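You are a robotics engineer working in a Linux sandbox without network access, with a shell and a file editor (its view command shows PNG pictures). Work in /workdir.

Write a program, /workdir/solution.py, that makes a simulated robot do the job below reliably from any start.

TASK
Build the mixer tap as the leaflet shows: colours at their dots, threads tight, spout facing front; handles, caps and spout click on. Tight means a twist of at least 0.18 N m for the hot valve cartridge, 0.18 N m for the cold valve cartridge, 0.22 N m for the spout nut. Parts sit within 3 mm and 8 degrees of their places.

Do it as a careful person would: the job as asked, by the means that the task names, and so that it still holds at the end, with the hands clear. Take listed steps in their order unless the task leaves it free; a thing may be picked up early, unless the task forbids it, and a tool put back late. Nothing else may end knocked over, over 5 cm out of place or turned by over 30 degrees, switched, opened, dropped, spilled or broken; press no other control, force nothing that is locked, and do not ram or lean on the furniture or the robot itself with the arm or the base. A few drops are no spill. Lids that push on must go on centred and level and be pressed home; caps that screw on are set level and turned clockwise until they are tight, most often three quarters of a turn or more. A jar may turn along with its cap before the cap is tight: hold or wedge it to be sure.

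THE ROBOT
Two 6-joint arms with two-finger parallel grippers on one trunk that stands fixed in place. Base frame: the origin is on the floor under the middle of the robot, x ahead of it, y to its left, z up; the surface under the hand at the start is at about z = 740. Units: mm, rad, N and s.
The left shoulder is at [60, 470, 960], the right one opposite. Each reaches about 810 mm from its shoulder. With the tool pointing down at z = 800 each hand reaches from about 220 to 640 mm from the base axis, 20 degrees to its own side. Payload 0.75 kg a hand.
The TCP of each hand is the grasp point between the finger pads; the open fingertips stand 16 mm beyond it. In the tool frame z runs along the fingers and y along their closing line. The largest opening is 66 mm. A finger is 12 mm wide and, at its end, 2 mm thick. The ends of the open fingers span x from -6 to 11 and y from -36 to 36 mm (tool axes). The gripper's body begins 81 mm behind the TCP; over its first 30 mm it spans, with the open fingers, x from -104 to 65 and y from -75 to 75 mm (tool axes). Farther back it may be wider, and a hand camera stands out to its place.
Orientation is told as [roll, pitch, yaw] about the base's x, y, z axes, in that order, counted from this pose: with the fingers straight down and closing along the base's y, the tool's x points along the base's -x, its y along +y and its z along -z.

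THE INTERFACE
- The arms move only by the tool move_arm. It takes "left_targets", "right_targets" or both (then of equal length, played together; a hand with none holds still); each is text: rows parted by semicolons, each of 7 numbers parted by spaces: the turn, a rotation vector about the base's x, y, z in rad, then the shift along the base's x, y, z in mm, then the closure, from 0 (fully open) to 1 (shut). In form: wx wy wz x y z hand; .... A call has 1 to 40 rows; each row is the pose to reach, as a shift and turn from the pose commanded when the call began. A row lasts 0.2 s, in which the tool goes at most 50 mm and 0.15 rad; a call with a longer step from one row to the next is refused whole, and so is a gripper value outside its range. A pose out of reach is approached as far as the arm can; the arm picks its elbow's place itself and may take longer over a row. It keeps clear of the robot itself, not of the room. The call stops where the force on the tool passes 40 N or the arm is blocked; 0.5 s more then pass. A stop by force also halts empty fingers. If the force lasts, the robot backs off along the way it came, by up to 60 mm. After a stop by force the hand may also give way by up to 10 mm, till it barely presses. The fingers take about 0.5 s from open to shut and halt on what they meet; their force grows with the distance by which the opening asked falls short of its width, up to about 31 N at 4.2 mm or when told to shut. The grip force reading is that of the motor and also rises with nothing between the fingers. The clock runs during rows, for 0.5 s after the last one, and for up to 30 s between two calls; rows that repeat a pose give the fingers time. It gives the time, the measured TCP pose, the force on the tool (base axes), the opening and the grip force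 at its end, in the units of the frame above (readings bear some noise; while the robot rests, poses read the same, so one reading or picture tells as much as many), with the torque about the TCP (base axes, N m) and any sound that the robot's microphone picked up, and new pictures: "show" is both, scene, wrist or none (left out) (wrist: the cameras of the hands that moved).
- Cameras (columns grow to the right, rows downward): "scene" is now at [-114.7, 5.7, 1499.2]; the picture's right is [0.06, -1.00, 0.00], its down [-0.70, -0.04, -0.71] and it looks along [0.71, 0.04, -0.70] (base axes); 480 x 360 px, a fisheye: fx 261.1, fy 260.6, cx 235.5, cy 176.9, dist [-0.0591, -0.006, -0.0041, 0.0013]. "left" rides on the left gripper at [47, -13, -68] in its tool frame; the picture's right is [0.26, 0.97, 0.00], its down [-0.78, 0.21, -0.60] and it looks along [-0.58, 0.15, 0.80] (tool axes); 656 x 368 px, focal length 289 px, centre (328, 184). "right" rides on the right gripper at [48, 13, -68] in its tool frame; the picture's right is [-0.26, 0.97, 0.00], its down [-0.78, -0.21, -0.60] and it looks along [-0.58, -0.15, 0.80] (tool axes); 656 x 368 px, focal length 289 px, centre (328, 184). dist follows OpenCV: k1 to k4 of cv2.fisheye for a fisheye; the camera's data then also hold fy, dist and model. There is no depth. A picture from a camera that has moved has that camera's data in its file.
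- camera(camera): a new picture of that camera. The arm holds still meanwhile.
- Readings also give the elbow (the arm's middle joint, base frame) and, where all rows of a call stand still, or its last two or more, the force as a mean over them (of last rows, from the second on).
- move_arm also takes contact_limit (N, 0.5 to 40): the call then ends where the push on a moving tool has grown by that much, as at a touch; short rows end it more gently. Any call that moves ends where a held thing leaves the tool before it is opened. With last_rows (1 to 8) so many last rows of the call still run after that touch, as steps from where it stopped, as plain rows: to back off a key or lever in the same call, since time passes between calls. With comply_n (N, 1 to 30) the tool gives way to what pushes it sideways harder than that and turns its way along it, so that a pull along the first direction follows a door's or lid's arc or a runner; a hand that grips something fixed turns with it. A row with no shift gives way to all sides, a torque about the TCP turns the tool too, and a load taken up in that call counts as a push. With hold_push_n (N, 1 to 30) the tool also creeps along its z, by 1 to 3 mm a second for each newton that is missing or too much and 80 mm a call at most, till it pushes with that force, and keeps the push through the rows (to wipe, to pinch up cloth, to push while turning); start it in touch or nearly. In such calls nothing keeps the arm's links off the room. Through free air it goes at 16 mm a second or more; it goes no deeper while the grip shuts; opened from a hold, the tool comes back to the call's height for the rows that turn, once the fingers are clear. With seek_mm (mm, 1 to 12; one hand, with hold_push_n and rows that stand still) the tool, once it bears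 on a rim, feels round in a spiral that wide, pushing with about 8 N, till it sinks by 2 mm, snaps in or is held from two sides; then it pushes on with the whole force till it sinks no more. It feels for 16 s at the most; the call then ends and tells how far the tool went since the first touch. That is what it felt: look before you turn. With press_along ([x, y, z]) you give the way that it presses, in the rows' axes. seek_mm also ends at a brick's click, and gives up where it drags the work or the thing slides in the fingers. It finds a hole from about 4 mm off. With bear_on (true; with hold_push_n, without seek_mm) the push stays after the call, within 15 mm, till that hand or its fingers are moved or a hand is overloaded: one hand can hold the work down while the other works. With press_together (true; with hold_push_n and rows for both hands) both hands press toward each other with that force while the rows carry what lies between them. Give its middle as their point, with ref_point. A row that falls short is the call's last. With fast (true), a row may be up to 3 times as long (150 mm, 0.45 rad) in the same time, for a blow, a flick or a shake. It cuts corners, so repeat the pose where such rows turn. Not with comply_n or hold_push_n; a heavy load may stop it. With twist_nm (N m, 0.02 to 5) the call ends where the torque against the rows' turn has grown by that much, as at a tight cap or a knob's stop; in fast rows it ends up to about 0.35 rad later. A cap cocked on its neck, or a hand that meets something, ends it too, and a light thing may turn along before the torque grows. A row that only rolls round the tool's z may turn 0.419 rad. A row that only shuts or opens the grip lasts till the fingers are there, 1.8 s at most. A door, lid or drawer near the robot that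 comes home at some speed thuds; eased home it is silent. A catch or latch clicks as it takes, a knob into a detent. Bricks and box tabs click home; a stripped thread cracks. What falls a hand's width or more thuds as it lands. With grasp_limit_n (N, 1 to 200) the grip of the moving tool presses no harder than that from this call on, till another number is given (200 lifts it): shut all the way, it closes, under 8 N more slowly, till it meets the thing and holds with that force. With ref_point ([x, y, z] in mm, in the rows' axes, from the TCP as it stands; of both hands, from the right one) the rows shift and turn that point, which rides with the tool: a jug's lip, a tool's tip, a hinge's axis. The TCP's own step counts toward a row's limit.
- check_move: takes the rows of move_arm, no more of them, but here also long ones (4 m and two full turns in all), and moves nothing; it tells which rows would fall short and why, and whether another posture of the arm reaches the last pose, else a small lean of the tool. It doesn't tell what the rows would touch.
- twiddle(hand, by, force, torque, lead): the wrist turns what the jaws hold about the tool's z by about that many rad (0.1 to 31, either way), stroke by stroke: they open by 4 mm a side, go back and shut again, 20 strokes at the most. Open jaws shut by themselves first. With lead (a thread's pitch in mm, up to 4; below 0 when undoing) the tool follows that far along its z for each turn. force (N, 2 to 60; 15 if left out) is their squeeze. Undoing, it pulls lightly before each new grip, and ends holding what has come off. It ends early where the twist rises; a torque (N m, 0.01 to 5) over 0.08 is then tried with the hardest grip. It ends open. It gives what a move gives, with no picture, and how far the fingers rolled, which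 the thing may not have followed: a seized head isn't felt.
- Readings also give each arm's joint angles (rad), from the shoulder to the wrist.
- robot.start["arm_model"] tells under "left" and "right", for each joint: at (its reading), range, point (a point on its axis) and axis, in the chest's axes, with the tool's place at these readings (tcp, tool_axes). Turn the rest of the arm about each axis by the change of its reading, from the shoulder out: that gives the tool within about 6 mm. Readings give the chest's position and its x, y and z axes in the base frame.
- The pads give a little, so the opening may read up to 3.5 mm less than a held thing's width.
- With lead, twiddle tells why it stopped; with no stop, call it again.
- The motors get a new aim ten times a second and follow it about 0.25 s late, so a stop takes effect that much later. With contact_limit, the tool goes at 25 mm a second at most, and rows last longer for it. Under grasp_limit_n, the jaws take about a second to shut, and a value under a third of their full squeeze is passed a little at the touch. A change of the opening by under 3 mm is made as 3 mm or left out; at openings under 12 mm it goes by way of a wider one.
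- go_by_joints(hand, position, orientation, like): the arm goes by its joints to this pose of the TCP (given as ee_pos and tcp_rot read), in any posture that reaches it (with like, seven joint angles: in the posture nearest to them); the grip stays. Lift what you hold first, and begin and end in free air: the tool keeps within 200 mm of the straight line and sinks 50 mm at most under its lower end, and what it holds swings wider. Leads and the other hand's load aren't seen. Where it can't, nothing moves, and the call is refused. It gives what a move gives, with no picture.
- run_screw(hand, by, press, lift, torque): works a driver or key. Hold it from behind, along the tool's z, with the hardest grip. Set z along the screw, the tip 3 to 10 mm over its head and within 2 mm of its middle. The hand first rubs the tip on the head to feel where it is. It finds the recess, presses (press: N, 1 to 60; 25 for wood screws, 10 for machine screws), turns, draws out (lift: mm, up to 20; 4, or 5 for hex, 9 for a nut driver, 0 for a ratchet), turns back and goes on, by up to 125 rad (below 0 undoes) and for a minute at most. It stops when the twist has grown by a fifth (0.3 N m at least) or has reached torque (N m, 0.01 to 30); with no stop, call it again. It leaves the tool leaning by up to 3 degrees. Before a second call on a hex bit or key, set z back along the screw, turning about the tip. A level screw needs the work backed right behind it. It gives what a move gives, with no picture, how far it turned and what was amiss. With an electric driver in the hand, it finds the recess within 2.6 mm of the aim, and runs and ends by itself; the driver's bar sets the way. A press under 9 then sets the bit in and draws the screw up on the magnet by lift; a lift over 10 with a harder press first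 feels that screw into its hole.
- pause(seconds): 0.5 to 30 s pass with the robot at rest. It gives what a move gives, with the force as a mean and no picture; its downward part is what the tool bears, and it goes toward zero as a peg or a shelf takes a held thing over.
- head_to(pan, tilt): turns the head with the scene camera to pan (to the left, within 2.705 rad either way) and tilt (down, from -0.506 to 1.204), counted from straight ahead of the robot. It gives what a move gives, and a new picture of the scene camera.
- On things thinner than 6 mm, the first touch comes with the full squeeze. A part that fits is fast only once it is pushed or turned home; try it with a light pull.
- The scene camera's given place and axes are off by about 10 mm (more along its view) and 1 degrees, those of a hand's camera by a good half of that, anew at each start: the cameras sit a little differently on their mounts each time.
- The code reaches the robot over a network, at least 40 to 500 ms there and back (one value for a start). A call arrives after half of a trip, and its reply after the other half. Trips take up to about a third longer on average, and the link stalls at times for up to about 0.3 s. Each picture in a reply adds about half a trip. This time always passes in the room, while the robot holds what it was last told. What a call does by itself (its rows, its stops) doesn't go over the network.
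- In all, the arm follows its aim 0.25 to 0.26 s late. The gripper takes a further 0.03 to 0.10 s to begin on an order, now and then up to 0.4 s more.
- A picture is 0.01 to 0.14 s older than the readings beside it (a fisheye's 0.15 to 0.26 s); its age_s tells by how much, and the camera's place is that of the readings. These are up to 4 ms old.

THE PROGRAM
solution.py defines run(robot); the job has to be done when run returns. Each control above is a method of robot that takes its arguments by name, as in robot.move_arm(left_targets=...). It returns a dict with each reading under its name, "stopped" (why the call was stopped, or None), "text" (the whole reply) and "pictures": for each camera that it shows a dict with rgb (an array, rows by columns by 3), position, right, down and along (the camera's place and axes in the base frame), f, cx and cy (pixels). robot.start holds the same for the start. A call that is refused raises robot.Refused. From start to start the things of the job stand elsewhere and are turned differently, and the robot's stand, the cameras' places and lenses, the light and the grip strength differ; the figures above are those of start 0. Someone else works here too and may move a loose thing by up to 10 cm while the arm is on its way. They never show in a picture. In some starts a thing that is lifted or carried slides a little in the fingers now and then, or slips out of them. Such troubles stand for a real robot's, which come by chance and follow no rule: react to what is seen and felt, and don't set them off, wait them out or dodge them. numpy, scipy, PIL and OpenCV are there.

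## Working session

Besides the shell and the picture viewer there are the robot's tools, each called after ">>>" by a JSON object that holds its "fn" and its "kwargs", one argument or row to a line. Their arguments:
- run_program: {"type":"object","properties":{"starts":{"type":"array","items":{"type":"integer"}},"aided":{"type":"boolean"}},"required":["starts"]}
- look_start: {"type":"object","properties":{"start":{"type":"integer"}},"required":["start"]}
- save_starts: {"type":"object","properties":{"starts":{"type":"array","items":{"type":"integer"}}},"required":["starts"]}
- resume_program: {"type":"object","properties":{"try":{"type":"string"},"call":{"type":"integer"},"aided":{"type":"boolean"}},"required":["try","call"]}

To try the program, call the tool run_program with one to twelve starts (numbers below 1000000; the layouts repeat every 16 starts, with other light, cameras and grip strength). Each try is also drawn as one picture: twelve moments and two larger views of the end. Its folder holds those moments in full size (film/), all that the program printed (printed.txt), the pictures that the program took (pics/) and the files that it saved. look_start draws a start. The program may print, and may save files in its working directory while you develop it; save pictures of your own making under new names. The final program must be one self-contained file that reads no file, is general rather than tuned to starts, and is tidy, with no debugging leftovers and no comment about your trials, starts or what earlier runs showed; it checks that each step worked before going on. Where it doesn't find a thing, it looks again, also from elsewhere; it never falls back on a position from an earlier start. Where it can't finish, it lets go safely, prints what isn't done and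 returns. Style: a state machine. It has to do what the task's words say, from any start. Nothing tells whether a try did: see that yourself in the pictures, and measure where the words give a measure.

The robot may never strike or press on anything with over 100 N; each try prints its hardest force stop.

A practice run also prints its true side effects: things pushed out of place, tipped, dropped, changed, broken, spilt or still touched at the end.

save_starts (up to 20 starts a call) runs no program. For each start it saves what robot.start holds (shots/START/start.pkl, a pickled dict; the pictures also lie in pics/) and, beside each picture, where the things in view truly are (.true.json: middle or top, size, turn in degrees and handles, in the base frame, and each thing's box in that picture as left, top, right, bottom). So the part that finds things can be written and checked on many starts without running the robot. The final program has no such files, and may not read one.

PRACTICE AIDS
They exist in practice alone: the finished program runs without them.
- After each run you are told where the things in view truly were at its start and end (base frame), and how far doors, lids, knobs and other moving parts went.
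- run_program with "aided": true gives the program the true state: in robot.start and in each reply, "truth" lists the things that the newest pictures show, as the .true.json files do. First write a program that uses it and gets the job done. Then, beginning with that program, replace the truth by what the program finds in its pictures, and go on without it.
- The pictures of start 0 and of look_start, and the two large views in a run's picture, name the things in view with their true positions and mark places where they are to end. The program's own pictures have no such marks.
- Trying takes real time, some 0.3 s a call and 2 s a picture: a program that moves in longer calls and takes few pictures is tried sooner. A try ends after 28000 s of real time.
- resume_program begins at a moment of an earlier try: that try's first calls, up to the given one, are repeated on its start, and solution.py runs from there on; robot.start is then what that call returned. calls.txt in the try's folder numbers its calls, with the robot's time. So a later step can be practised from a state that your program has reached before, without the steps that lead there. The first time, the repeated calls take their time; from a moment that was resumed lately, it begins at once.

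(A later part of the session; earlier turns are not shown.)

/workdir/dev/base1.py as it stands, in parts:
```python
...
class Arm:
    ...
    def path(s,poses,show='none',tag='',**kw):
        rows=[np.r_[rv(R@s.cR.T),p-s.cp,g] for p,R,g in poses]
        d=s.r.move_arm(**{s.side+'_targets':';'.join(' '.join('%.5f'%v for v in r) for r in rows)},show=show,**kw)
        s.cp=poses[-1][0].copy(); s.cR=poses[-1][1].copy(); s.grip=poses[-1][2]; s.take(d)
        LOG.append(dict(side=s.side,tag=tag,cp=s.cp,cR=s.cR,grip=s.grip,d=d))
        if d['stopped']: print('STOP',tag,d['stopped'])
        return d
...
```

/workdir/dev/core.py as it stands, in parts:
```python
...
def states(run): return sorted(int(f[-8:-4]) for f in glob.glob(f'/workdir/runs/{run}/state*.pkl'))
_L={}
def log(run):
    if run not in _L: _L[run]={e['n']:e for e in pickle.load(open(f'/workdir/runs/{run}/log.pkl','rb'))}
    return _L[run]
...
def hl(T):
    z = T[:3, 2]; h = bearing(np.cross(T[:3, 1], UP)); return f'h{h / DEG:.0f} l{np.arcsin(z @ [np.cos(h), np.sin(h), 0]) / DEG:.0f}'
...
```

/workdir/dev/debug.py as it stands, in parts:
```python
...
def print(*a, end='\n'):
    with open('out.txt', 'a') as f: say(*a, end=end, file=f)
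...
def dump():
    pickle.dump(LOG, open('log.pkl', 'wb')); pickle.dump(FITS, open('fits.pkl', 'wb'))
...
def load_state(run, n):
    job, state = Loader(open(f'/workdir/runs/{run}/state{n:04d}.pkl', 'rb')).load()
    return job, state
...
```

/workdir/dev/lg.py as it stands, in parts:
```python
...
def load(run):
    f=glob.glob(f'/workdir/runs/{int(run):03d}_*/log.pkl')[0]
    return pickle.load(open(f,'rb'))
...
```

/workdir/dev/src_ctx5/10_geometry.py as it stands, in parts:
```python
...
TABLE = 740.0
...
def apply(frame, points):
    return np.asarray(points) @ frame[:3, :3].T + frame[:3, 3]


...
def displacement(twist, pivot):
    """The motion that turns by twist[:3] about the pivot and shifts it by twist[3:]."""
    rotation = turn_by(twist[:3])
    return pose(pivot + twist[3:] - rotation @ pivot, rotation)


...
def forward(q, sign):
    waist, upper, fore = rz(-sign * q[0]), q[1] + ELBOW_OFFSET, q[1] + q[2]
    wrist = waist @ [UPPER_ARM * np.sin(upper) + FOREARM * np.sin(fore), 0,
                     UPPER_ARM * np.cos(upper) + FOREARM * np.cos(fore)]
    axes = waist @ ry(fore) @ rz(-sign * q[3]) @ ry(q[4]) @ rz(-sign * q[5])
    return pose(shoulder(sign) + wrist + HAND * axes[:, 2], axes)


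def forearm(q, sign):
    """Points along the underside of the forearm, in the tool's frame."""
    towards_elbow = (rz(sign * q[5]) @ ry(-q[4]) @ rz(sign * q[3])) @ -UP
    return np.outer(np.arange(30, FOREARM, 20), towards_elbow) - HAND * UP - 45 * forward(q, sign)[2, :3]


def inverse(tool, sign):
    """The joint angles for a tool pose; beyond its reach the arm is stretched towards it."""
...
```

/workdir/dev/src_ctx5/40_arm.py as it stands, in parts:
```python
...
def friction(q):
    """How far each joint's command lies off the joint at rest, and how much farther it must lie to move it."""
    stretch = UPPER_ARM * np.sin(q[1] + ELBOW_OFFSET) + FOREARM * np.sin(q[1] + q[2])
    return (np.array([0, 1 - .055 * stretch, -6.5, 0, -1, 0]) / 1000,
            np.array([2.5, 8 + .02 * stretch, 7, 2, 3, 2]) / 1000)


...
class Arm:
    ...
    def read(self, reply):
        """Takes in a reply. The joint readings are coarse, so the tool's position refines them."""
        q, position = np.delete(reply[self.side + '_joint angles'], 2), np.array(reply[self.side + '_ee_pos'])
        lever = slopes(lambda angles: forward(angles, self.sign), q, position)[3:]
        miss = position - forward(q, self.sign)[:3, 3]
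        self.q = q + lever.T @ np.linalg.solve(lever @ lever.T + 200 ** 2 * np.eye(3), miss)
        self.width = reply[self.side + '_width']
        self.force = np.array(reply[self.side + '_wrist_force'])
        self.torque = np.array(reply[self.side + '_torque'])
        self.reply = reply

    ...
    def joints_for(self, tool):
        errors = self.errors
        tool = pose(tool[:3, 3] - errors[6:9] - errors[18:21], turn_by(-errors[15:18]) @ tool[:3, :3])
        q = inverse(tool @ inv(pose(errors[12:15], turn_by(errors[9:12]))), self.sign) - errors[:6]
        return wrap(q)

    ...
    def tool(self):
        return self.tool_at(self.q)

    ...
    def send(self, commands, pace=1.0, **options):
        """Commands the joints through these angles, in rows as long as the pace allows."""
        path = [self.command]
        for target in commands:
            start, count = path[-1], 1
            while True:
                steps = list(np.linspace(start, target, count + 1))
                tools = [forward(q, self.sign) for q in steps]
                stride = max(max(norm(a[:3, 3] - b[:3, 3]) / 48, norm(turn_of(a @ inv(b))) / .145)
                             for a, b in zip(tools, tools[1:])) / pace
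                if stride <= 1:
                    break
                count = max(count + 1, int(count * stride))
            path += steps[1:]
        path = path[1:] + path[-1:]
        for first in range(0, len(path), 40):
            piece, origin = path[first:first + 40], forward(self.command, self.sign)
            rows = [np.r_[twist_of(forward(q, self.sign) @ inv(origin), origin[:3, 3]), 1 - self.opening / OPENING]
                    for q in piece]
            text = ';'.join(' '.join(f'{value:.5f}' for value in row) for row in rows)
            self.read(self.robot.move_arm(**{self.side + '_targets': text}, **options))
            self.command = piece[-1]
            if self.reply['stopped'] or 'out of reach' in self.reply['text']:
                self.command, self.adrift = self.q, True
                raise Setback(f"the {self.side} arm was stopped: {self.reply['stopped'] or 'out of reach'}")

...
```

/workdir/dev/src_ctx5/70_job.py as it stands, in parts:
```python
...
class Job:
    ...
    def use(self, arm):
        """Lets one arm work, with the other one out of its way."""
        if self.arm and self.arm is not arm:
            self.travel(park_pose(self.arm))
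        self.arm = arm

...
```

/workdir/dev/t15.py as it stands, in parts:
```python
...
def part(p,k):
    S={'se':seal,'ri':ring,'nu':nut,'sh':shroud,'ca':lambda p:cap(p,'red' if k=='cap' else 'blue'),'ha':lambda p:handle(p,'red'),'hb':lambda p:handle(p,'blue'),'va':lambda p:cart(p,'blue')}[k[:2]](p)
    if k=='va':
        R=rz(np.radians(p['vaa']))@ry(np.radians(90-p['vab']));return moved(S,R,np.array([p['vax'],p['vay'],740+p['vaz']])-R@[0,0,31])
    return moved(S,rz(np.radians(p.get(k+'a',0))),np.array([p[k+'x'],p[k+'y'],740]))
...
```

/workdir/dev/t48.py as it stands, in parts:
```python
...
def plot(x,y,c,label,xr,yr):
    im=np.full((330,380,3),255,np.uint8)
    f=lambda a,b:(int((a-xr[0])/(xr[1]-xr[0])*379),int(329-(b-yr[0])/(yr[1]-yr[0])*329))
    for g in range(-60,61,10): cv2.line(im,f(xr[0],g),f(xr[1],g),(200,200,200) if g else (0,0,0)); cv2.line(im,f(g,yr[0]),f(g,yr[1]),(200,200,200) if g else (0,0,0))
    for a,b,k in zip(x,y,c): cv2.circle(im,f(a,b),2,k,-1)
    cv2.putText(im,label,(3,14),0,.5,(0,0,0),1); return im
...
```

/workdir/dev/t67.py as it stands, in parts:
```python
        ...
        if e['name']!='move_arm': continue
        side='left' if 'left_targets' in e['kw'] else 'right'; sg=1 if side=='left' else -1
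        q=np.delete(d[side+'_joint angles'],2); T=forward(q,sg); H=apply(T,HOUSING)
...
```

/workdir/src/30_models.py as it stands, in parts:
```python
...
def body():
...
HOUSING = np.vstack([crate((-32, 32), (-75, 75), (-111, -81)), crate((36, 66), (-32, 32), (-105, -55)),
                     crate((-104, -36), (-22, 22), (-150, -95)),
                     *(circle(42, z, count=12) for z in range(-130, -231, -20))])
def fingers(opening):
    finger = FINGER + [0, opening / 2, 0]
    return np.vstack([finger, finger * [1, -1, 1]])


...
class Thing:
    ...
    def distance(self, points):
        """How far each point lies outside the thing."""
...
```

```bash
cd /workdir; cat > /tmp/t.py <<'E'
exec(open('/workdir/dev/core.py').read())
L=log('042_start31')
for n in sorted(L):
    if 170<n<225:
        d=L[n]['d']
        print(n,L[n]['name'][:6],d.get('right_ee_pos'),d.get('right_width'),d.get('right_wrist_force'),[(t['centre'],t['tilt']) for t in d.get('truth',[]) if 'seal' in t['name'] and abs(t['centre'][1]+76)<20], d['text'][:0])
E
python3 /tmp/t.py; python3 dev/sh.py 042_start31 179_0 183_0 191_1 206_0 210_0 219_1 --crop 330,200,980,736 -s .8 -c 3
```

```text
171 move_a [301.2, -42.9, 808.0] 39.9 [1.6, 2.0, 1.2] [] 
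172 camera None None None [] 
173 move_a [306.0, -39.3, 769.3] 39.9 [-2.3, -5.3, 1.5] [] 
174 move_a [306.0, -38.2, 760.1] 39.9 [-1.5, -0.8, 1.3] [] 
175 move_a [306.1, -38.6, 756.0] 39.9 [0.6, -0.9, 1.9] [] 
176 move_a [305.6, -39.0, 755.0] 14.8 [0.1, -0.4, 1.7] [] 
177 move_a [305.9, -38.2, 781.3] 14.8 [0.8, 2.2, -2.8] [] 
178 move_a [494.1, -79.6, 836.1] 14.8 [-5.2, -4.6, 0.7] [([492.0, -76.0, 825.0], 1)] 
179 camera None None None [([492.0, -76.0, 825.0], 1)] 
180 move_a [493.6, -80.2, 823.7] 14.8 [-4.0, -3.0, 1.5] [([491.0, -77.0, 812.0], 0)] 
181 move_a [493.4, -78.3, 819.9] 14.8 [2.2, 2.5, 2.2] [([491.0, -75.0, 808.0], 1)] 
182 move_a [492.7, -78.4, 810.0] 14.8 [-5.2, -4.4, 0.9] [([490.0, -75.0, 798.0], 1)] 
183 camera None None None [([490.0, -76.0, 798.0], 0)] 
184 move_a [492.3, -79.0, 807.6] 14.8 [-7.0, -7.2, 0.8] [([490.0, -75.0, 796.0], 0)] 
185 move_a [494.7, -77.9, 807.9] 14.8 [-1.6, -2.2, 0.1] [([493.0, -74.0, 797.0], 1)] 
186 move_a [492.9, -78.2, 807.9] 14.8 [-3.9, -3.6, -0.7] [([491.0, -75.0, 796.0], 1)] 
187 move_a [493.1, -78.1, 805.1] 14.8 [-5.7, -5.5, 1.0] [([491.0, -74.0, 794.0], 0)] 
188 move_a [494.9, -77.7, 805.0] 39.5 [-3.6, -2.0, 0.6] [([492.0, -74.0, 792.0], 8)] 
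189 move_a [490.0, -82.4, 852.2] 39.5 [-0.5, -1.0, -3.7] [([492.0, -74.0, 792.0], 8)] 
190 move_a [493.3, -99.6, 870.0] 65.7 [2.9, 1.5, -0.1] [([492.0, -74.0, 792.0], 8)] 
191 camera None None None [([492.0, -74.0, 792.0], 8)] 
192 move_a [471.8, -77.0, 870.1] 65.7 [0.3, 1.0, 1.6] [([492.0, -74.0, 792.0], 8)] 
193 camera None None None [([492.0, -74.0, 792.0], 8)] 
194 move_a [471.2, -77.3, 869.3] 65.7 [0.1, 0.5, 1.2] [([492.0, -74.0, 792.0], 8)] 
195 move_a [463.4, -77.1, 960.3] 65.7 [-6.5, -7.8, -3.5] [([492.0, -74.0, 792.0], 8)] 
196 move_a [156.7, -686.8, 1075.9] 65.7 [2.6, -3.0, 2.6] [([492.0, -74.0, 792.0], 8)] 
197 head_t [156.6, -686.6, 1075.7] 65.7 [1.7, -3.2, 1.5] [([492.0, -74.0, 792.0], 8)] 
198 move_a [492.6, -79.3, 857.2] 38.8 [2.5, 3.6, 1.8] [([492.0, -74.0, 792.0], 8)] 
199 camera None None None [([492.0, -74.0, 792.0], 8)] 
200 move_a [496.4, -76.8, 818.5] 38.8 [2.6, 1.5, 2.5] [([492.0, -74.0, 792.0], 8)] 
201 move_a [495.7, -77.1, 808.0] 38.8 [-3.6, -4.0, 1.4] [([492.0, -74.0, 792.0], 8)] 
202 move_a [495.8, -77.2, 803.6] 38.8 [-3.3, -3.6, 0.8] [([492.0, -74.0, 792.0], 8)] 
203 move_a [497.7, -77.9, 803.3] 21.7 [-5.3, -6.0, 0.1] [([491.0, -72.0, 794.0], 6)] 
204 move_a [496.4, -78.1, 828.7] 14.8 [3.9, 4.7, -2.1] [([488.0, -70.0, 816.0], 7)] 
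205 move_a [491.6, -78.4, 821.6] 14.4 [4.4, 4.4, 1.8] [([483.0, -75.0, 809.0], 7)] 
206 camera None None None [([483.0, -75.0, 809.0], 7)] 
207 move_a [494.2, -77.4, 825.8] 14.4 [-9.5, -7.1, 0.1] [([485.0, -74.0, 813.0], 7)] 
208 move_a [495.0, -75.6, 819.3] 14.4 [2.6, 2.5, 1.1] [([486.0, -72.0, 807.0], 7)] 
209 move_a [492.5, -76.7, 808.2] 14.4 [-7.5, -6.1, 1.4] [([483.0, -73.0, 796.0], 6)] 
210 camera None None None [([484.0, -73.0, 796.0], 6)] 
211 move_a [494.4, -75.5, 807.4] 14.4 [-2.2, -2.6, 1.0] [([486.0, -72.0, 795.0], 6)] 
212 move_a [495.7, -74.7, 807.3] 14.4 [-1.8, -3.2, 1.4] [([487.0, -71.0, 795.0], 7)] 
213 move_a [494.2, -75.4, 806.2] 14.8 [-5.4, -5.3, 3.3] [([485.0, -72.0, 794.0], 6)] 
214 move_a [494.1, -75.4, 806.1] 14.4 [-4.3, -4.1, 3.5] [([485.0, -72.0, 794.0], 6)] 
215 move_a [494.6, -75.4, 805.0] 14.4 [-0.7, -1.8, 5.2] [([486.0, -72.0, 794.0], 2)] 
216 move_a [493.1, -75.8, 799.9] 39.5 [-5.0, -2.5, 1.2] [([484.0, -71.0, 791.0], 23)] 
217 move_a [492.5, -81.6, 850.1] 39.5 [6.4, 5.0, -1.9] [([485.0, -73.0, 791.0], 18)] 
218 move_a [491.1, -101.8, 867.0] 65.4 [-3.5, -3.2, -1.1] [([485.0, -73.0, 791.0], 18)] 
219 camera None None None [([485.0, -73.0, 791.0], 18)] 
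220 move_a [471.8, -78.0, 872.6] 65.4 [-6.1, -7.6, -2.2] [([485.0, -73.0, 791.0], 18)] 
221 camera None None None [([485.0, -73.0, 791.0], 18)] 
222 move_a [471.9, -77.7, 873.2] 65.4 [-4.5, -4.6, -1.5] [([485.0, -73.0, 791.0], 18)] 
223 move_a [464.0, -77.0, 963.4] 65.4 [-7.4, -7.9, -3.7] [([485.0, -73.0, 791.0], 18)] 
224 move_a [156.7, -688.8, 1077.1] 65.4 [3.0, -2.6, 2.5] [([485.0, -73.0, 791.0], 18)] 
6 (858, 1560, 3)
```

View /workdir/pics/m.png

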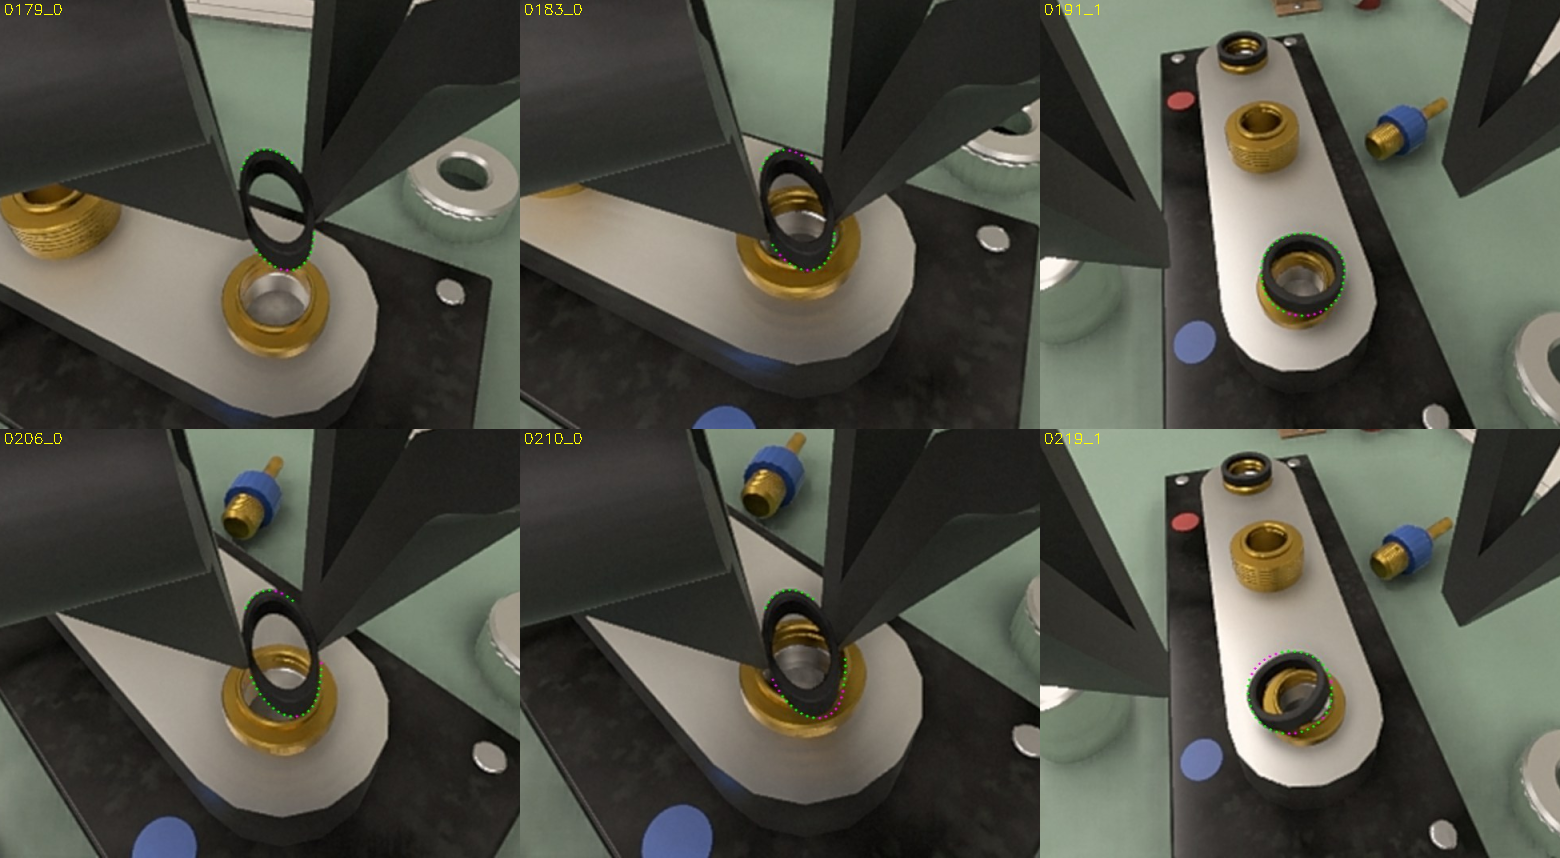

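```bash
cd /workdir; cat > dev/t72.py <<'E'
exec(open('/workdir/dev/core.py').read())
R=[]
for run in [os.path.basename(d) for d in sorted(glob.glob('/workdir/runs/042*'))]:
    L=log(run); prev={}
    for n in sorted(L):
        e=L[n]
        if e['name']!='move_arm': continue
        side='left' if 'left_targets' in e['kw'] else 'right'; rows=np.array([[float(v) for v in r.split()] for r in e['kw'][side+'_targets'].split(';')])
        d=e['d']; p=prev.get(side); prev[side]=d
        if p and abs(rows[:,:6]).max()<1e-3 and p[side+'_width']<35 and d[side+'_width']>p[side+'_width']+5:
            R.append((run[-2:],n,side[0],p[side+'_width'],np.subtract(d[side+'_ee_pos'],p[side+'_ee_pos']),np.delete(np.subtract(d[side+'_joint angles'],p[side+'_joint angles']),2)*1e3))
    _L.clear()
for r in R:
    if 13<r[3]<15.5 or 31<r[3]<34: print(r[0],r[1],r[2],r[3],r[4].round(1),r[5].round())
E
python3 dev/t72.py
```

```text
16 67 l 14.5 [-0.1 -0.2 -0.1] [0. 0. 0. 2. 0. 0.]
16 96 l 14.8 [ 1.  -1.7  0.4] [ 0.  0.  0.  2. -9.  0.]
16 482 l 32.9 [-2.   0.6 -4.2] [ 0.  7.  0.  7.  4. -3.]
17 56 r 14.5 [0.4 0.4 0. ] [ 0.  0.  0.  0. -4.  9.]
17 81 r 14.5 [ 0.6  0.3 -0.2] [ 1.  1.  0.  0. -5.  0.]
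20 57 l 14.6 [ 0.1 -0.1  0. ] [0. 2. 0. 0. 0. 3.]
20 85 l 14.3 [-0.7  0.2 -2.8] [0. 3. 0. 2. 0. 2.]
20 419 l 32.1 [-1.5  1.3 -6.7] [-1. 12.  0.  0.  2.  0.]
21 63 l 14.4 [-0.3 -0.5  0. ] [0. 2. 0. 3. 0. 0.]
21 100 l 14.4 [0.7 0.7 0.2] [-1.  0. -2. -1.  2.  1.]
22 59 l 14.6 [ 0.9 -0.4  0.2] [ 0.  2.  0.  0. -4.  0.]
22 78 l 14.4 [ 0.2 -0.3 -0.1] [ 0.  0.  0.  0. -2.  0.]
22 100 r 14.6 [ 0.7 -0.3 -0.2] [ 0.  0.  0. -3. -2.  0.]
22 442 r 32.4 [-0.1  0.2 -1.8] [ 0.  7. -9.  0.  4.  0.]
23 71 l 14.7 [-0.1  0.  -0.4] [0. 0. 0. 0. 0. 0.]
23 107 r 14.5 [-1.  -0.4 -1.6] [0. 1. 0. 4. 1. 0.]
24 66 l 14.5 [-0.1  0.1 -0.3] [ 2.  0.  0. -4.  1.  2.]
24 110 r 14.4 [ 0.1 -0.4 -0.5] [-2.  1.  0.  0.  4.  0.]
24 517 l 32.1 [-1.   0.9 -4.9] [ 0. 11.  0.  0.  0.  0.]
25 68 l 14.5 [-1.7  0.  -3.2] [ 2.  7. -2.  4.  5. -2.]
25 96 l 14.5 [ 0.2 -0.5  0.1] [ 0.  0.  0.  3. -2. -3.]
25 430 l 32.1 [-0.1  0.  -2.3] [ 0.  4.  1.  0. -3.  0.]
26 68 l 14.6 [0.1 0.  0. ] [ 0.  0. -2.  0.  0.  0.]
26 92 l 14.4 [-0.2  0.3 -0.4] [ 0.  0.  2.  0.  0. -2.]
26 453 r 32.8 [ 0.1 -0.2 -1.8] [ 0.  3. -1.  0.  0. -2.]
29 104 r 14.6 [-0.4  0.1 -0.4] [0. 0. 2. 3. 0. 0.]
29 128 r 14.3 [-1.7 -1.3 -5.5] [ 0. 10. -4.  0. 10.  0.]
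29 168 r 14.3 [-0.6 -0.3 -3.6] [ 0.  7. -2.  0.  0.  0.]
30 60 r 14.4 [0.9 0.6 0. ] [-1.  0.  0.  0. -7.  0.]
30 84 r 14.4 [0.5 1.  0.2] [ 0.  0.  0.  3. -5.  0.]
30 481 l 33.0 [-0.3  0.5 -0.5] [ 0.  2.  0.  1.  2. -2.]
30 509 r 33.0 [-1.1  0.3 -3. ] [-1.  5.  0.  7.  2. -6.]
31 49 l 33.8 [ 1.6 -1.8  3.2] [  0.  -7.   8.   1. -14.  -3.]
31 77 l 33.8 [ 2.1 -1.6  2.5] [  0.  -3.   2.   0. -12.   3.]
31 117 l 14.4 [-0.6  0.3 -1. ] [0. 2. 0. 0. 4. 0.]
31 129 l 33.8 [ 1.2 -0.2  3.3] [-2.  0. -8.  1.  7.  0.]
31 188 r 14.8 [ 1.8  0.4 -0.1] [ 0.  2. -4. -6. -4.  7.]
31 216 r 14.4 [-1.5 -0.4 -5.1] [0. 8. 0. 2. 2. 0.]
```

```bash
cd /workdir; cat > dev/t72.py <<'E'
exec(open('/workdir/dev/core.py').read())
R=[]
for run in [os.path.basename(d) for d in sorted(glob.glob('/workdir/runs/042*'))]:
    L=log(run); S=states(run); arms=None
    for n in sorted(L):
        if n-1 in S:
            job,st=load_state(run,n-1); arms={a.side:a for a in job.arms}
        e=L[n]
        if e['name']!='move_arm' or arms is None: continue
        side='left' if 'left_targets' in e['kw'] else 'right'; rows=np.array([[float(v) for v in r.split()] for r in e['kw'][side+'_targets'].split(';')])
        a=arms[side]; q0,w0,c0,T0=a.q,a.width,a.command,a.tool
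        T=forward(a.command,a.sign); a.command=inverse(displacement(rows[-1,:6],T[:3,3])@T,a.sign); a.read(e['d'])
        if abs(rows[:,:6]).max()<1e-3 and abs(a.width-w0)>5:
            R.append((st,w0,a.width,(c0-q0-friction(q0)[0])*1e3,(a.q-q0)*1e3,(a.tool-T0)[:3,3]))
    _L.clear()
pickle.dump(R,open('/tmp/R.pkl','wb'))
import matplotlib; matplotlib.use('Agg'); import matplotlib.pyplot as plt
f,ax=plt.subplots(2,3,figsize=(15,9))
for j in range(6):
    for sel,c in ((lambda r:r[0]=='insert' and r[1]<15.5,'r'),(lambda r:r[0]=='fetch' and r[2]<15.5,'b'),(lambda r:r[0]=='insert' and r[1]>15.5,'g')):
        X=np.array([(r[3][j],r[4][j]) for r in R if sel(r)]); ax.flat[j].plot(*X.T,c+'.')
    ax.flat[j].grid(); ax.flat[j].set_xlim(-35,35); ax.flat[j].set_ylim(-15,15)
plt.tight_layout(); plt.savefig('/workdir/pics/m.png',dpi=80)
E
python3 dev/t72.py
```

```text
Traceback (most recent call last):
  File "/workdir/dev/t72.py", line 17, in <module>
    import matplotlib; matplotlib.use('Agg'); import matplotlib.pyplot as plt
    ^^^^^^^^^^^^^^^^^
ModuleNotFoundError: No module named 'matplotlib'
```

View /workdir/pics/m.png

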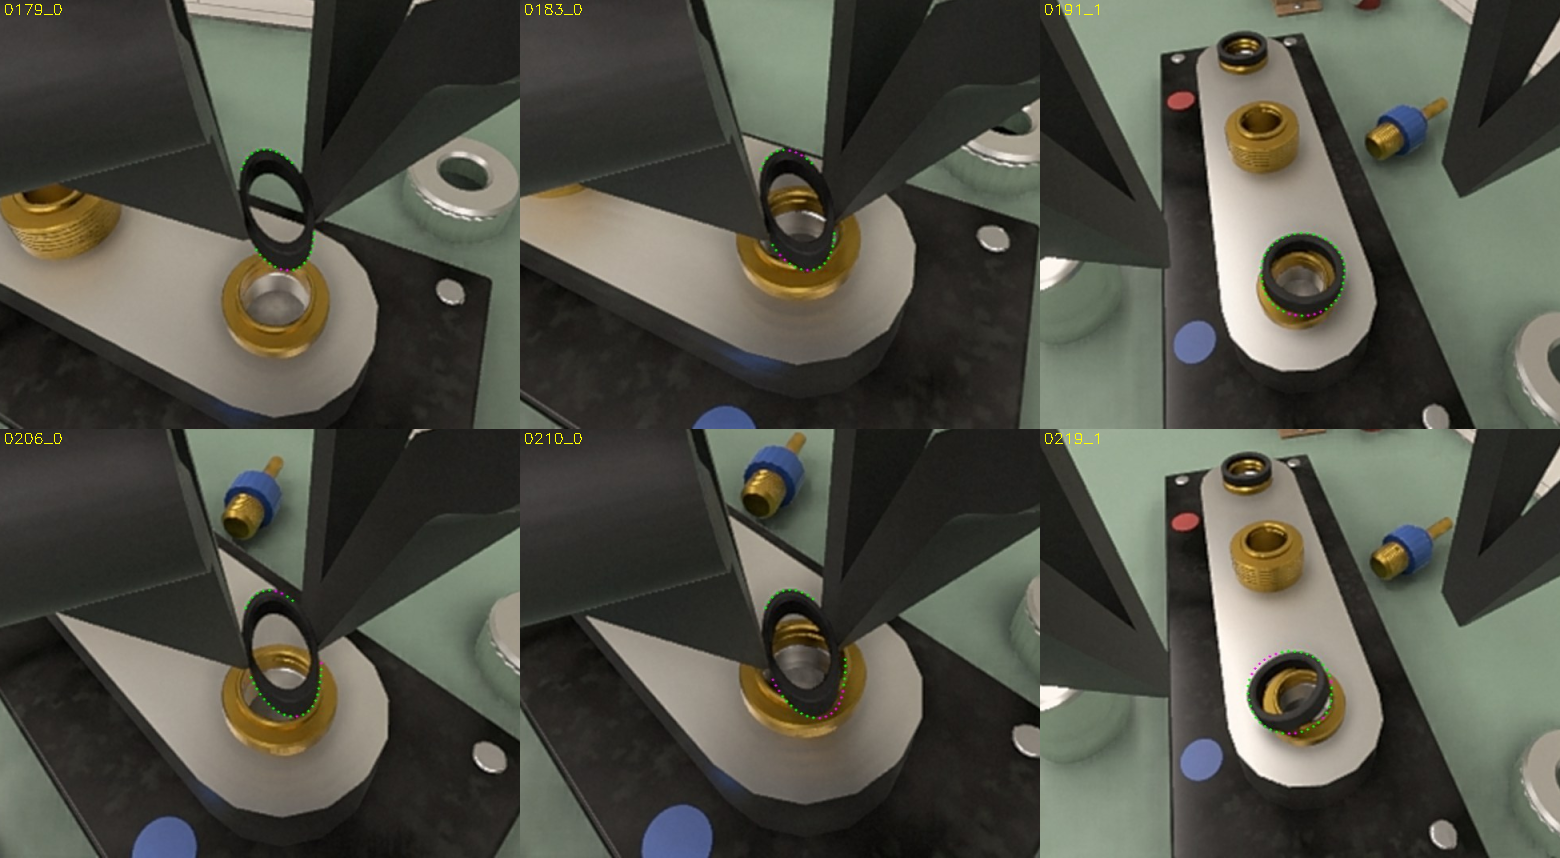

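```bash
cd /workdir; cat > /tmp/t.py <<'E'
import pickle,numpy as np
np.set_printoptions(precision=1,suppress=True,linewidth=200)
R=pickle.load(open('/tmp/R.pkl','rb'))
for r in R:
    if r[0]=='insert' and r[1]<15.5: print(r[3].round(),r[4].round(),r[5])
print()
for r in R:
    if r[0]=='fetch' and r[2]<15.5: print(r[3].round(),r[4].round(),r[5])
E
python3 /tmp/t.py
```

```text
[ 0. 12.  0.  3. -1. -2.] [-0.  0. -0.  2. -0. -0.] [-0.1 -0.2 -0.1]
[ 1. 21. -5. -1. -8.  3.] [ -0.   0.  -0.   2. -10.   0.] [ 1.  -1.6  0.4]
[ 0. 20. -1.  0. -6.  8.] [-0.  0.  0. -0. -4.  9.] [ 0.5  0.4 -0. ]
[ 0. 21.  1.  4. -4.  0.] [ 0.  0.  0. -0. -4.  0.] [ 0.7  0.4 -0.3]
[-0. 17.  3. -1. -4.  4.] [ 0.  1. -1.  0.  0.  3.] [ 0.1 -0.1 -0.1]
[-1. 26.  3.  4.  0.  3.] [ 0.  4.  0.  2. -0.  2.] [-0.8  0.3 -2.7]
[ 0. 25.  2.  2.  6.  4.] [ 0.  0. -1.  3.  0.  0.] [-0.3 -0.5 -0.1]
[-0. 25. -2. -1.  8.  0.] [-1.  0. -2. -1.  2.  1.] [0.7 0.7 0.2]
[-1. 16.  3. -1. -7. -1.] [-0.  0. -1. -0. -4.  0.] [ 0.9 -0.4  0.1]
[-1. 23. -2.  0. -4. -1.] [-0.  0.  0. -3. -2. -0.] [ 0.7 -0.3 -0.1]
[-1. 21.  1.  3. -1. -1.] [ 0.  1.  0.  0. -0. -0.] [-0.1  0.  -0.3]
[ 0. 24. -2.  3.  7. -3.] [-0.  2.  1.  4.  1.  0.] [-1.  -0.4 -1.6]
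[ 1. 21.  5.  0.  1.  4.] [ 2.  1. -0. -4.  1.  2.] [-0.1  0.1 -0.2]
[ 0. 19.  1. -4.  2.  6.] [-1.  1. -1.  0.  3. -0.] [ 0.  -0.6 -0.5]
[ 3. 24.  0.  2.  3.  4.] [ 1.  7. -2.  4.  5. -2.] [-1.8 -0.1 -3.2]
[ -0.  19.   2.   9. -11.  -6.] [ 0.  0. -0.  3. -2. -3.] [ 0.2 -0.5  0.1]
[-1. 17. -0. -3.  3.  3.] [-0.  0. -1. -0.  1. -0.] [ 0.2 -0.1  0. ]
[-0. 23. -0. -3.  2.  8.] [-0. -0.  2.  0. -0. -2.] [-0.2  0.3 -0.4]
[-0. 21.  3.  0. -3.  2.] [ 0. -0.  1.  3. -0.  0.] [-0.5  0.  -0.4]
[-1. 30. -2.  0.  3. -1.] [ 0. 10. -4.  0. 10. -0.] [-1.7 -1.4 -5.4]
[ 1. 25.  3.  3. -8.  3.] [ 0.  7. -2.  0.  0. -0.] [-0.5 -0.3 -3.6]
[ 0. 19.  3.  1. -5.  2.] [-0.  0.  0.  0. -7.  0.] [ 1.   0.6 -0. ]
[ 0. 18.  3.  4. -6. -5.] [ 0. -0.  0.  3. -5.  0.] [0.5 1.  0.2]
[-0. 19.  5.  1. -2. -1.] [ 0.  2. -1.  0.  3.  0.] [-0.7  0.4 -1. ]
[ 0. 16. -1. -5. -3.  7.] [ 0.  2. -4. -6. -4.  7.] [ 1.8  0.3 -0.1]
[ 1. 29.  3.  1. -0.  1.] [ 0.  9. -0.  2.  1. -0.] [-1.6 -0.5 -5.1]
```

```bash
cd /workdir; cat dev/tr.py; cat > dev/tq.py <<'E'
# tq.py RUN a b : joint trace of a stretch that begins at a saved state
exec(open('/workdir/dev/core.py').read())
run,a,b=sys.argv[1],int(sys.argv[2]),int(sys.argv[3])
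L=log(run); s=max(s for s in states(run) if s<=a); job,st=load_state(run,s); arms={x.side:x for x in job.arms}
for n in range(s+1,b+1):
    e=L[n]
    if e['name']!='move_arm': continue
    side='left' if 'left_targets' in e['kw'] else 'right'; rows=np.array([[float(v) for v in r.split()] for r in e['kw'][side+'_targets'].split(';')])
    x=arms[side]; T=forward(x.command,x.sign); x.command=inverse(displacement(rows[-1,:6],T[:3,3])@T,x.sign); x.read(e['d'])
    if n>=a:
        pts=apply(x.tool,np.vstack([HOUSING,forearm(x.q,x.sign),fingers(x.width)])); g=sorted((round(t.distance(pts).min(),1),t.name) for t in job.bench.things)[:2]
        print(n,side[0],x.tool[:3,3].round(1),'q',x.q.round(3),'lag',((x.command-x.q-friction(x.q)[0])*1e3).round().astype(int),'F',x.force.round().astype(int),'w',x.width,g)
E
python3 dev/tq.py 042_start31 42 48 | cut -c1-220; python3 dev/tq.py 042_start30 257 262| cut -c1-220;  python3 dev/tq.py 042_start30 681 687| cut -c1-220
```

```text
exec(open('/workdir/dev/core.py').read())
# trace: run state_n last
run=sys.argv[1]; a,b=int(sys.argv[2]),int(sys.argv[3]); n=max(s for s in states(run) if s<=a and load_state(run,s)[1] in ('insert','screw','fetch'))
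job,_=load_state(run,n); arm=job.arm or job.move.arm; L=log(run); held=job.held.place if job.held else np.eye(4)
for k in range(a,b+1):
    d=L[k]['d']
    if 'left_width' not in d: continue
    q=arm.q; arm.read(d); P=inv(job.seat(0))@arm.tool@held
    print(k,P[:3,3].round(1),'tilt',(P[:2,2]/DEG).round(1),'dq',((arm.q-q)*1e3).round().astype(int),'F',arm.force.round().astype(int),'w',arm.width,d['clock'],[t['centre']+[t['tilt']] for t in d.get('truth',[]) if job.step.name.split()[-1] in t['name']] if 0 else '')
42 l [586.5  35.6 815.3] q [ 0.75  1.02  0.77 -0.15  0.98 -1.79] lag [  1  18  22  -4 -13   5] F [2 0 2] w 36.1 [(np.float64(28.4), 'body'), (np.float64(36.2), 'blue cartridge')]
44 l [598.   30.7 780.6] q [ 0.73  1.16  0.62 -0.09  1.   -1.9 ] lag [ -1  30 -14   1   0   1] F [-9  9  3] w 36.1 [(np.float64(4.9), 'blue cartridge'), (np.float64(12.6), 'body')]
45 l [599.   30.  771.7] q [ 0.73  1.17  0.63 -0.08  0.97 -1.9 ] lag [  2  40 -13  -1   9   5] F [0 1 5] w 35.7 [(np.float64(2.5), 'blue cartridge'), (np.float64(8.1), 'body')]
46 l [603.1  28.7 768.5] q [ 0.73  1.19  0.59 -0.08  0.97 -1.9 ] lag [  5  26  24   6 -12   1] F [0 1 7] w 35.7 [(np.float64(0.1), 'blue cartridge'), (np.float64(9.0), 'body')]
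47 l [601.6  31.4 768. ] q [ 0.72  1.19  0.59 -0.07  0.99 -1.92] lag [ 8 31 24  8  7  4] F [14 -8  6] w 33.8 [(np.float64(2.4), 'blue cartridge'), (np.float64(8.4), 'body')]
48 l [601.4  31.3 768. ] q [ 0.72  1.19  0.59 -0.07  0.99 -1.92] lag [ 9 35 24 14  8  1] F [10 -5  9] w 33.8 [(np.float64(2.3), 'blue cartridge'), (np.float64(8.4), 'body')]
257 l [553.4  26.  807.1] q [ 0.79  0.95  1.03 -0.35  0.63 -2.31] lag [  1  23   0  10   4 -11] F [ 2 -2  2] w 36.6 [(np.float64(27.0), 'block'), (np.float64(33.5), 'blue cartridge')]
259 l [570.5  15.1 774.9] q [ 0.78  1.11  0.81 -0.32  0.7  -2.34] lag [ -4  26 -19  10   7 -10] F [-8  9  1] w 36.6 [(np.float64(4.9), 'blue cartridge'), (np.float64(16.4), 'block')]
260 l [572.   13.7 768.5] q [ 0.78  1.12  0.81 -0.32  0.67 -2.33] lag [ 0 27  3 -4 -3  3] F [-2  1  5] w 36.4 [(np.float64(3.2), 'blue cartridge'), (np.float64(14.1), 'block')]
261 l [572.6  12.3 768.1] q [ 0.78  1.12  0.81 -0.33  0.66 -2.33] lag [-1 37 -4  4 10 -3] F [ 1 -2  6] w 36.2 [(np.float64(1.8), 'blue cartridge'), (np.float64(14.5), 'block')]
262 l [572.8  12.  767.7] q [ 0.78  1.12  0.81 -0.34  0.66 -2.33] lag [-2 42  1 -3  6  7] F [-6  5  8] w 36.0 [(np.float64(1.5), 'blue cartridge'), (np.float64(14.6), 'block')]
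682 r [484.2 -98.2 891.6] q [ 0.68  0.78  0.93  0.13  1.35 -0.89] lag [ -2 -18  22   6  -7  -6] F [9 7 1] w 66.0 [(np.float64(45.5), 'red cartridge'), (np.float64(57.3), 'shroud')]
684 r [471.7 -66.7 901.9] q [ 0.82  0.82  0.82 -0.14  1.4   1.04] lag [  2  -6  30  -3 -20   7] F [-8 -8 -3] w 66.0 [(np.float64(52.3), 'red cartridge'), (np.float64(66.3), 'shroud')]
686 r [601.8 -98.8 820.6] q [ 0.47  0.97  0.94  0.65  0.8  -1.05] lag [ -3  15  22  18  -6 -21] F [2 1 2] w 47.2 [(np.float64(27.7), 'shroud'), (np.float64(35.5), 'nut')]
```

```bash
cd /workdir; cat > /tmp/t.py <<'E'
exec(open('/workdir/dev/core.py').read())
for run,s,n in (('042_start30',254,262),('042_start31',39,48)):
    L=log(run); s=max(k for k in states(run) if k<n-1); job,st=load_state(run,n); 
    arm=job.arm; arm.read(L[n]['d']); m=job.move; part=m.thing; pick=job.shunned[-1]
    print(st,hl(pick),'roll',pick[2,1],'pick',pick[:3,3],'at',arm.tool[:3,3],'part',part.middle,part.place[:3,2],'q',arm.joints_for(pick))
    for nm,P in (('housing',HOUSING),('fore',forearm(arm.q,arm.sign)),('fing',fingers(arm.width))):
        p=apply(arm.tool,P); print(nm,'table',(p[:,2].min()-TABLE).round(1),sorted((float(t.distance(p).min().round(1)),t.name,P[t.distance(p).argmin()].round().tolist()) for t in job.bench.things)[:3])
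    print([(t['name'],t['centre'],t['yaw']) for t in L[n]['d']['truth'] if 'cold valve' in t['name']], job.bench.body.place[:3,3])
E
python3 /tmp/t.py; python3 dev/sh.py 042_start30 258 270 281 292 -s .6 -c 2
```

```text
recover h168 l-33 roll 0.17361324752577106 pick [571.26  14.55 762.58] at [572.61  12.09 767.88] part [578.68  11.23 753.16] [ 0.98 -0.21 -0.01] q [ 0.78  1.13  0.8  -0.32  0.68 -2.34]
housing table 43.7 [(36.8, 'red cartridge', [-32.0, 75.0, -81.0]), (37.4, 'block', [-32.0, -75.0, -81.0]), (46.0, 'seal', [-32.0, 75.0, -81.0])]
fore table 155.4 [(152.1, 'block', [-38.0, -20.0, -187.0]), (161.3, 'gland ring', [-38.0, -20.0, -187.0]), (170.5, 'body', [-38.0, -20.0, -187.0])]
fing table 10.8 [(1.6, 'blue cartridge', [-2.0, -18.0, 16.0]), (14.7, 'block', [1.0, -28.0, -17.0]), (26.5, 'body', [-10.0, 20.0, -8.0])]
[('cold valve cartridge', [586.0, 15.0, 753.0], 168.0)] [ 488.61 -154.69  740.  ]
recover h-154 l-11 roll 0.34270175851750506 pick [599.33  28.77 765.07] at [602.81  30.03 768.38] part [606.07  27.26 753.22] [0.9  0.44 0.01] q [ 0.73  1.19  0.61 -0.09  0.98 -1.89]
housing table 71.5 [(27.4, 'body', [-32.0, -75.0, -81.0]), (65.3, 'blue cartridge', [36.0, 0.0, -55.0]), (74.7, 'shroud', [-104.0, -22.0, -95.0])]
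fore table 173.1 [(126.7, 'body', [-17.0, -38.0, -174.0]), (179.4, 'blue cartridge', [-17.0, -38.0, -174.0]), (184.3, 'red cartridge', [-69.0, -179.0, -273.0])]
fing table 7.5 [(2.0, 'blue cartridge', [3.0, -17.0, 16.0]), (9.7, 'body', [-10.0, -19.0, -8.0]), (99.9, 'red handle', [22.0, -49.0, -53.0])]
[('cold valve cartridge', [577.0, 31.0, 753.0], -62.0)] [526.71  -3.35 740.  ]
5 (1326, 1574, 3)
```

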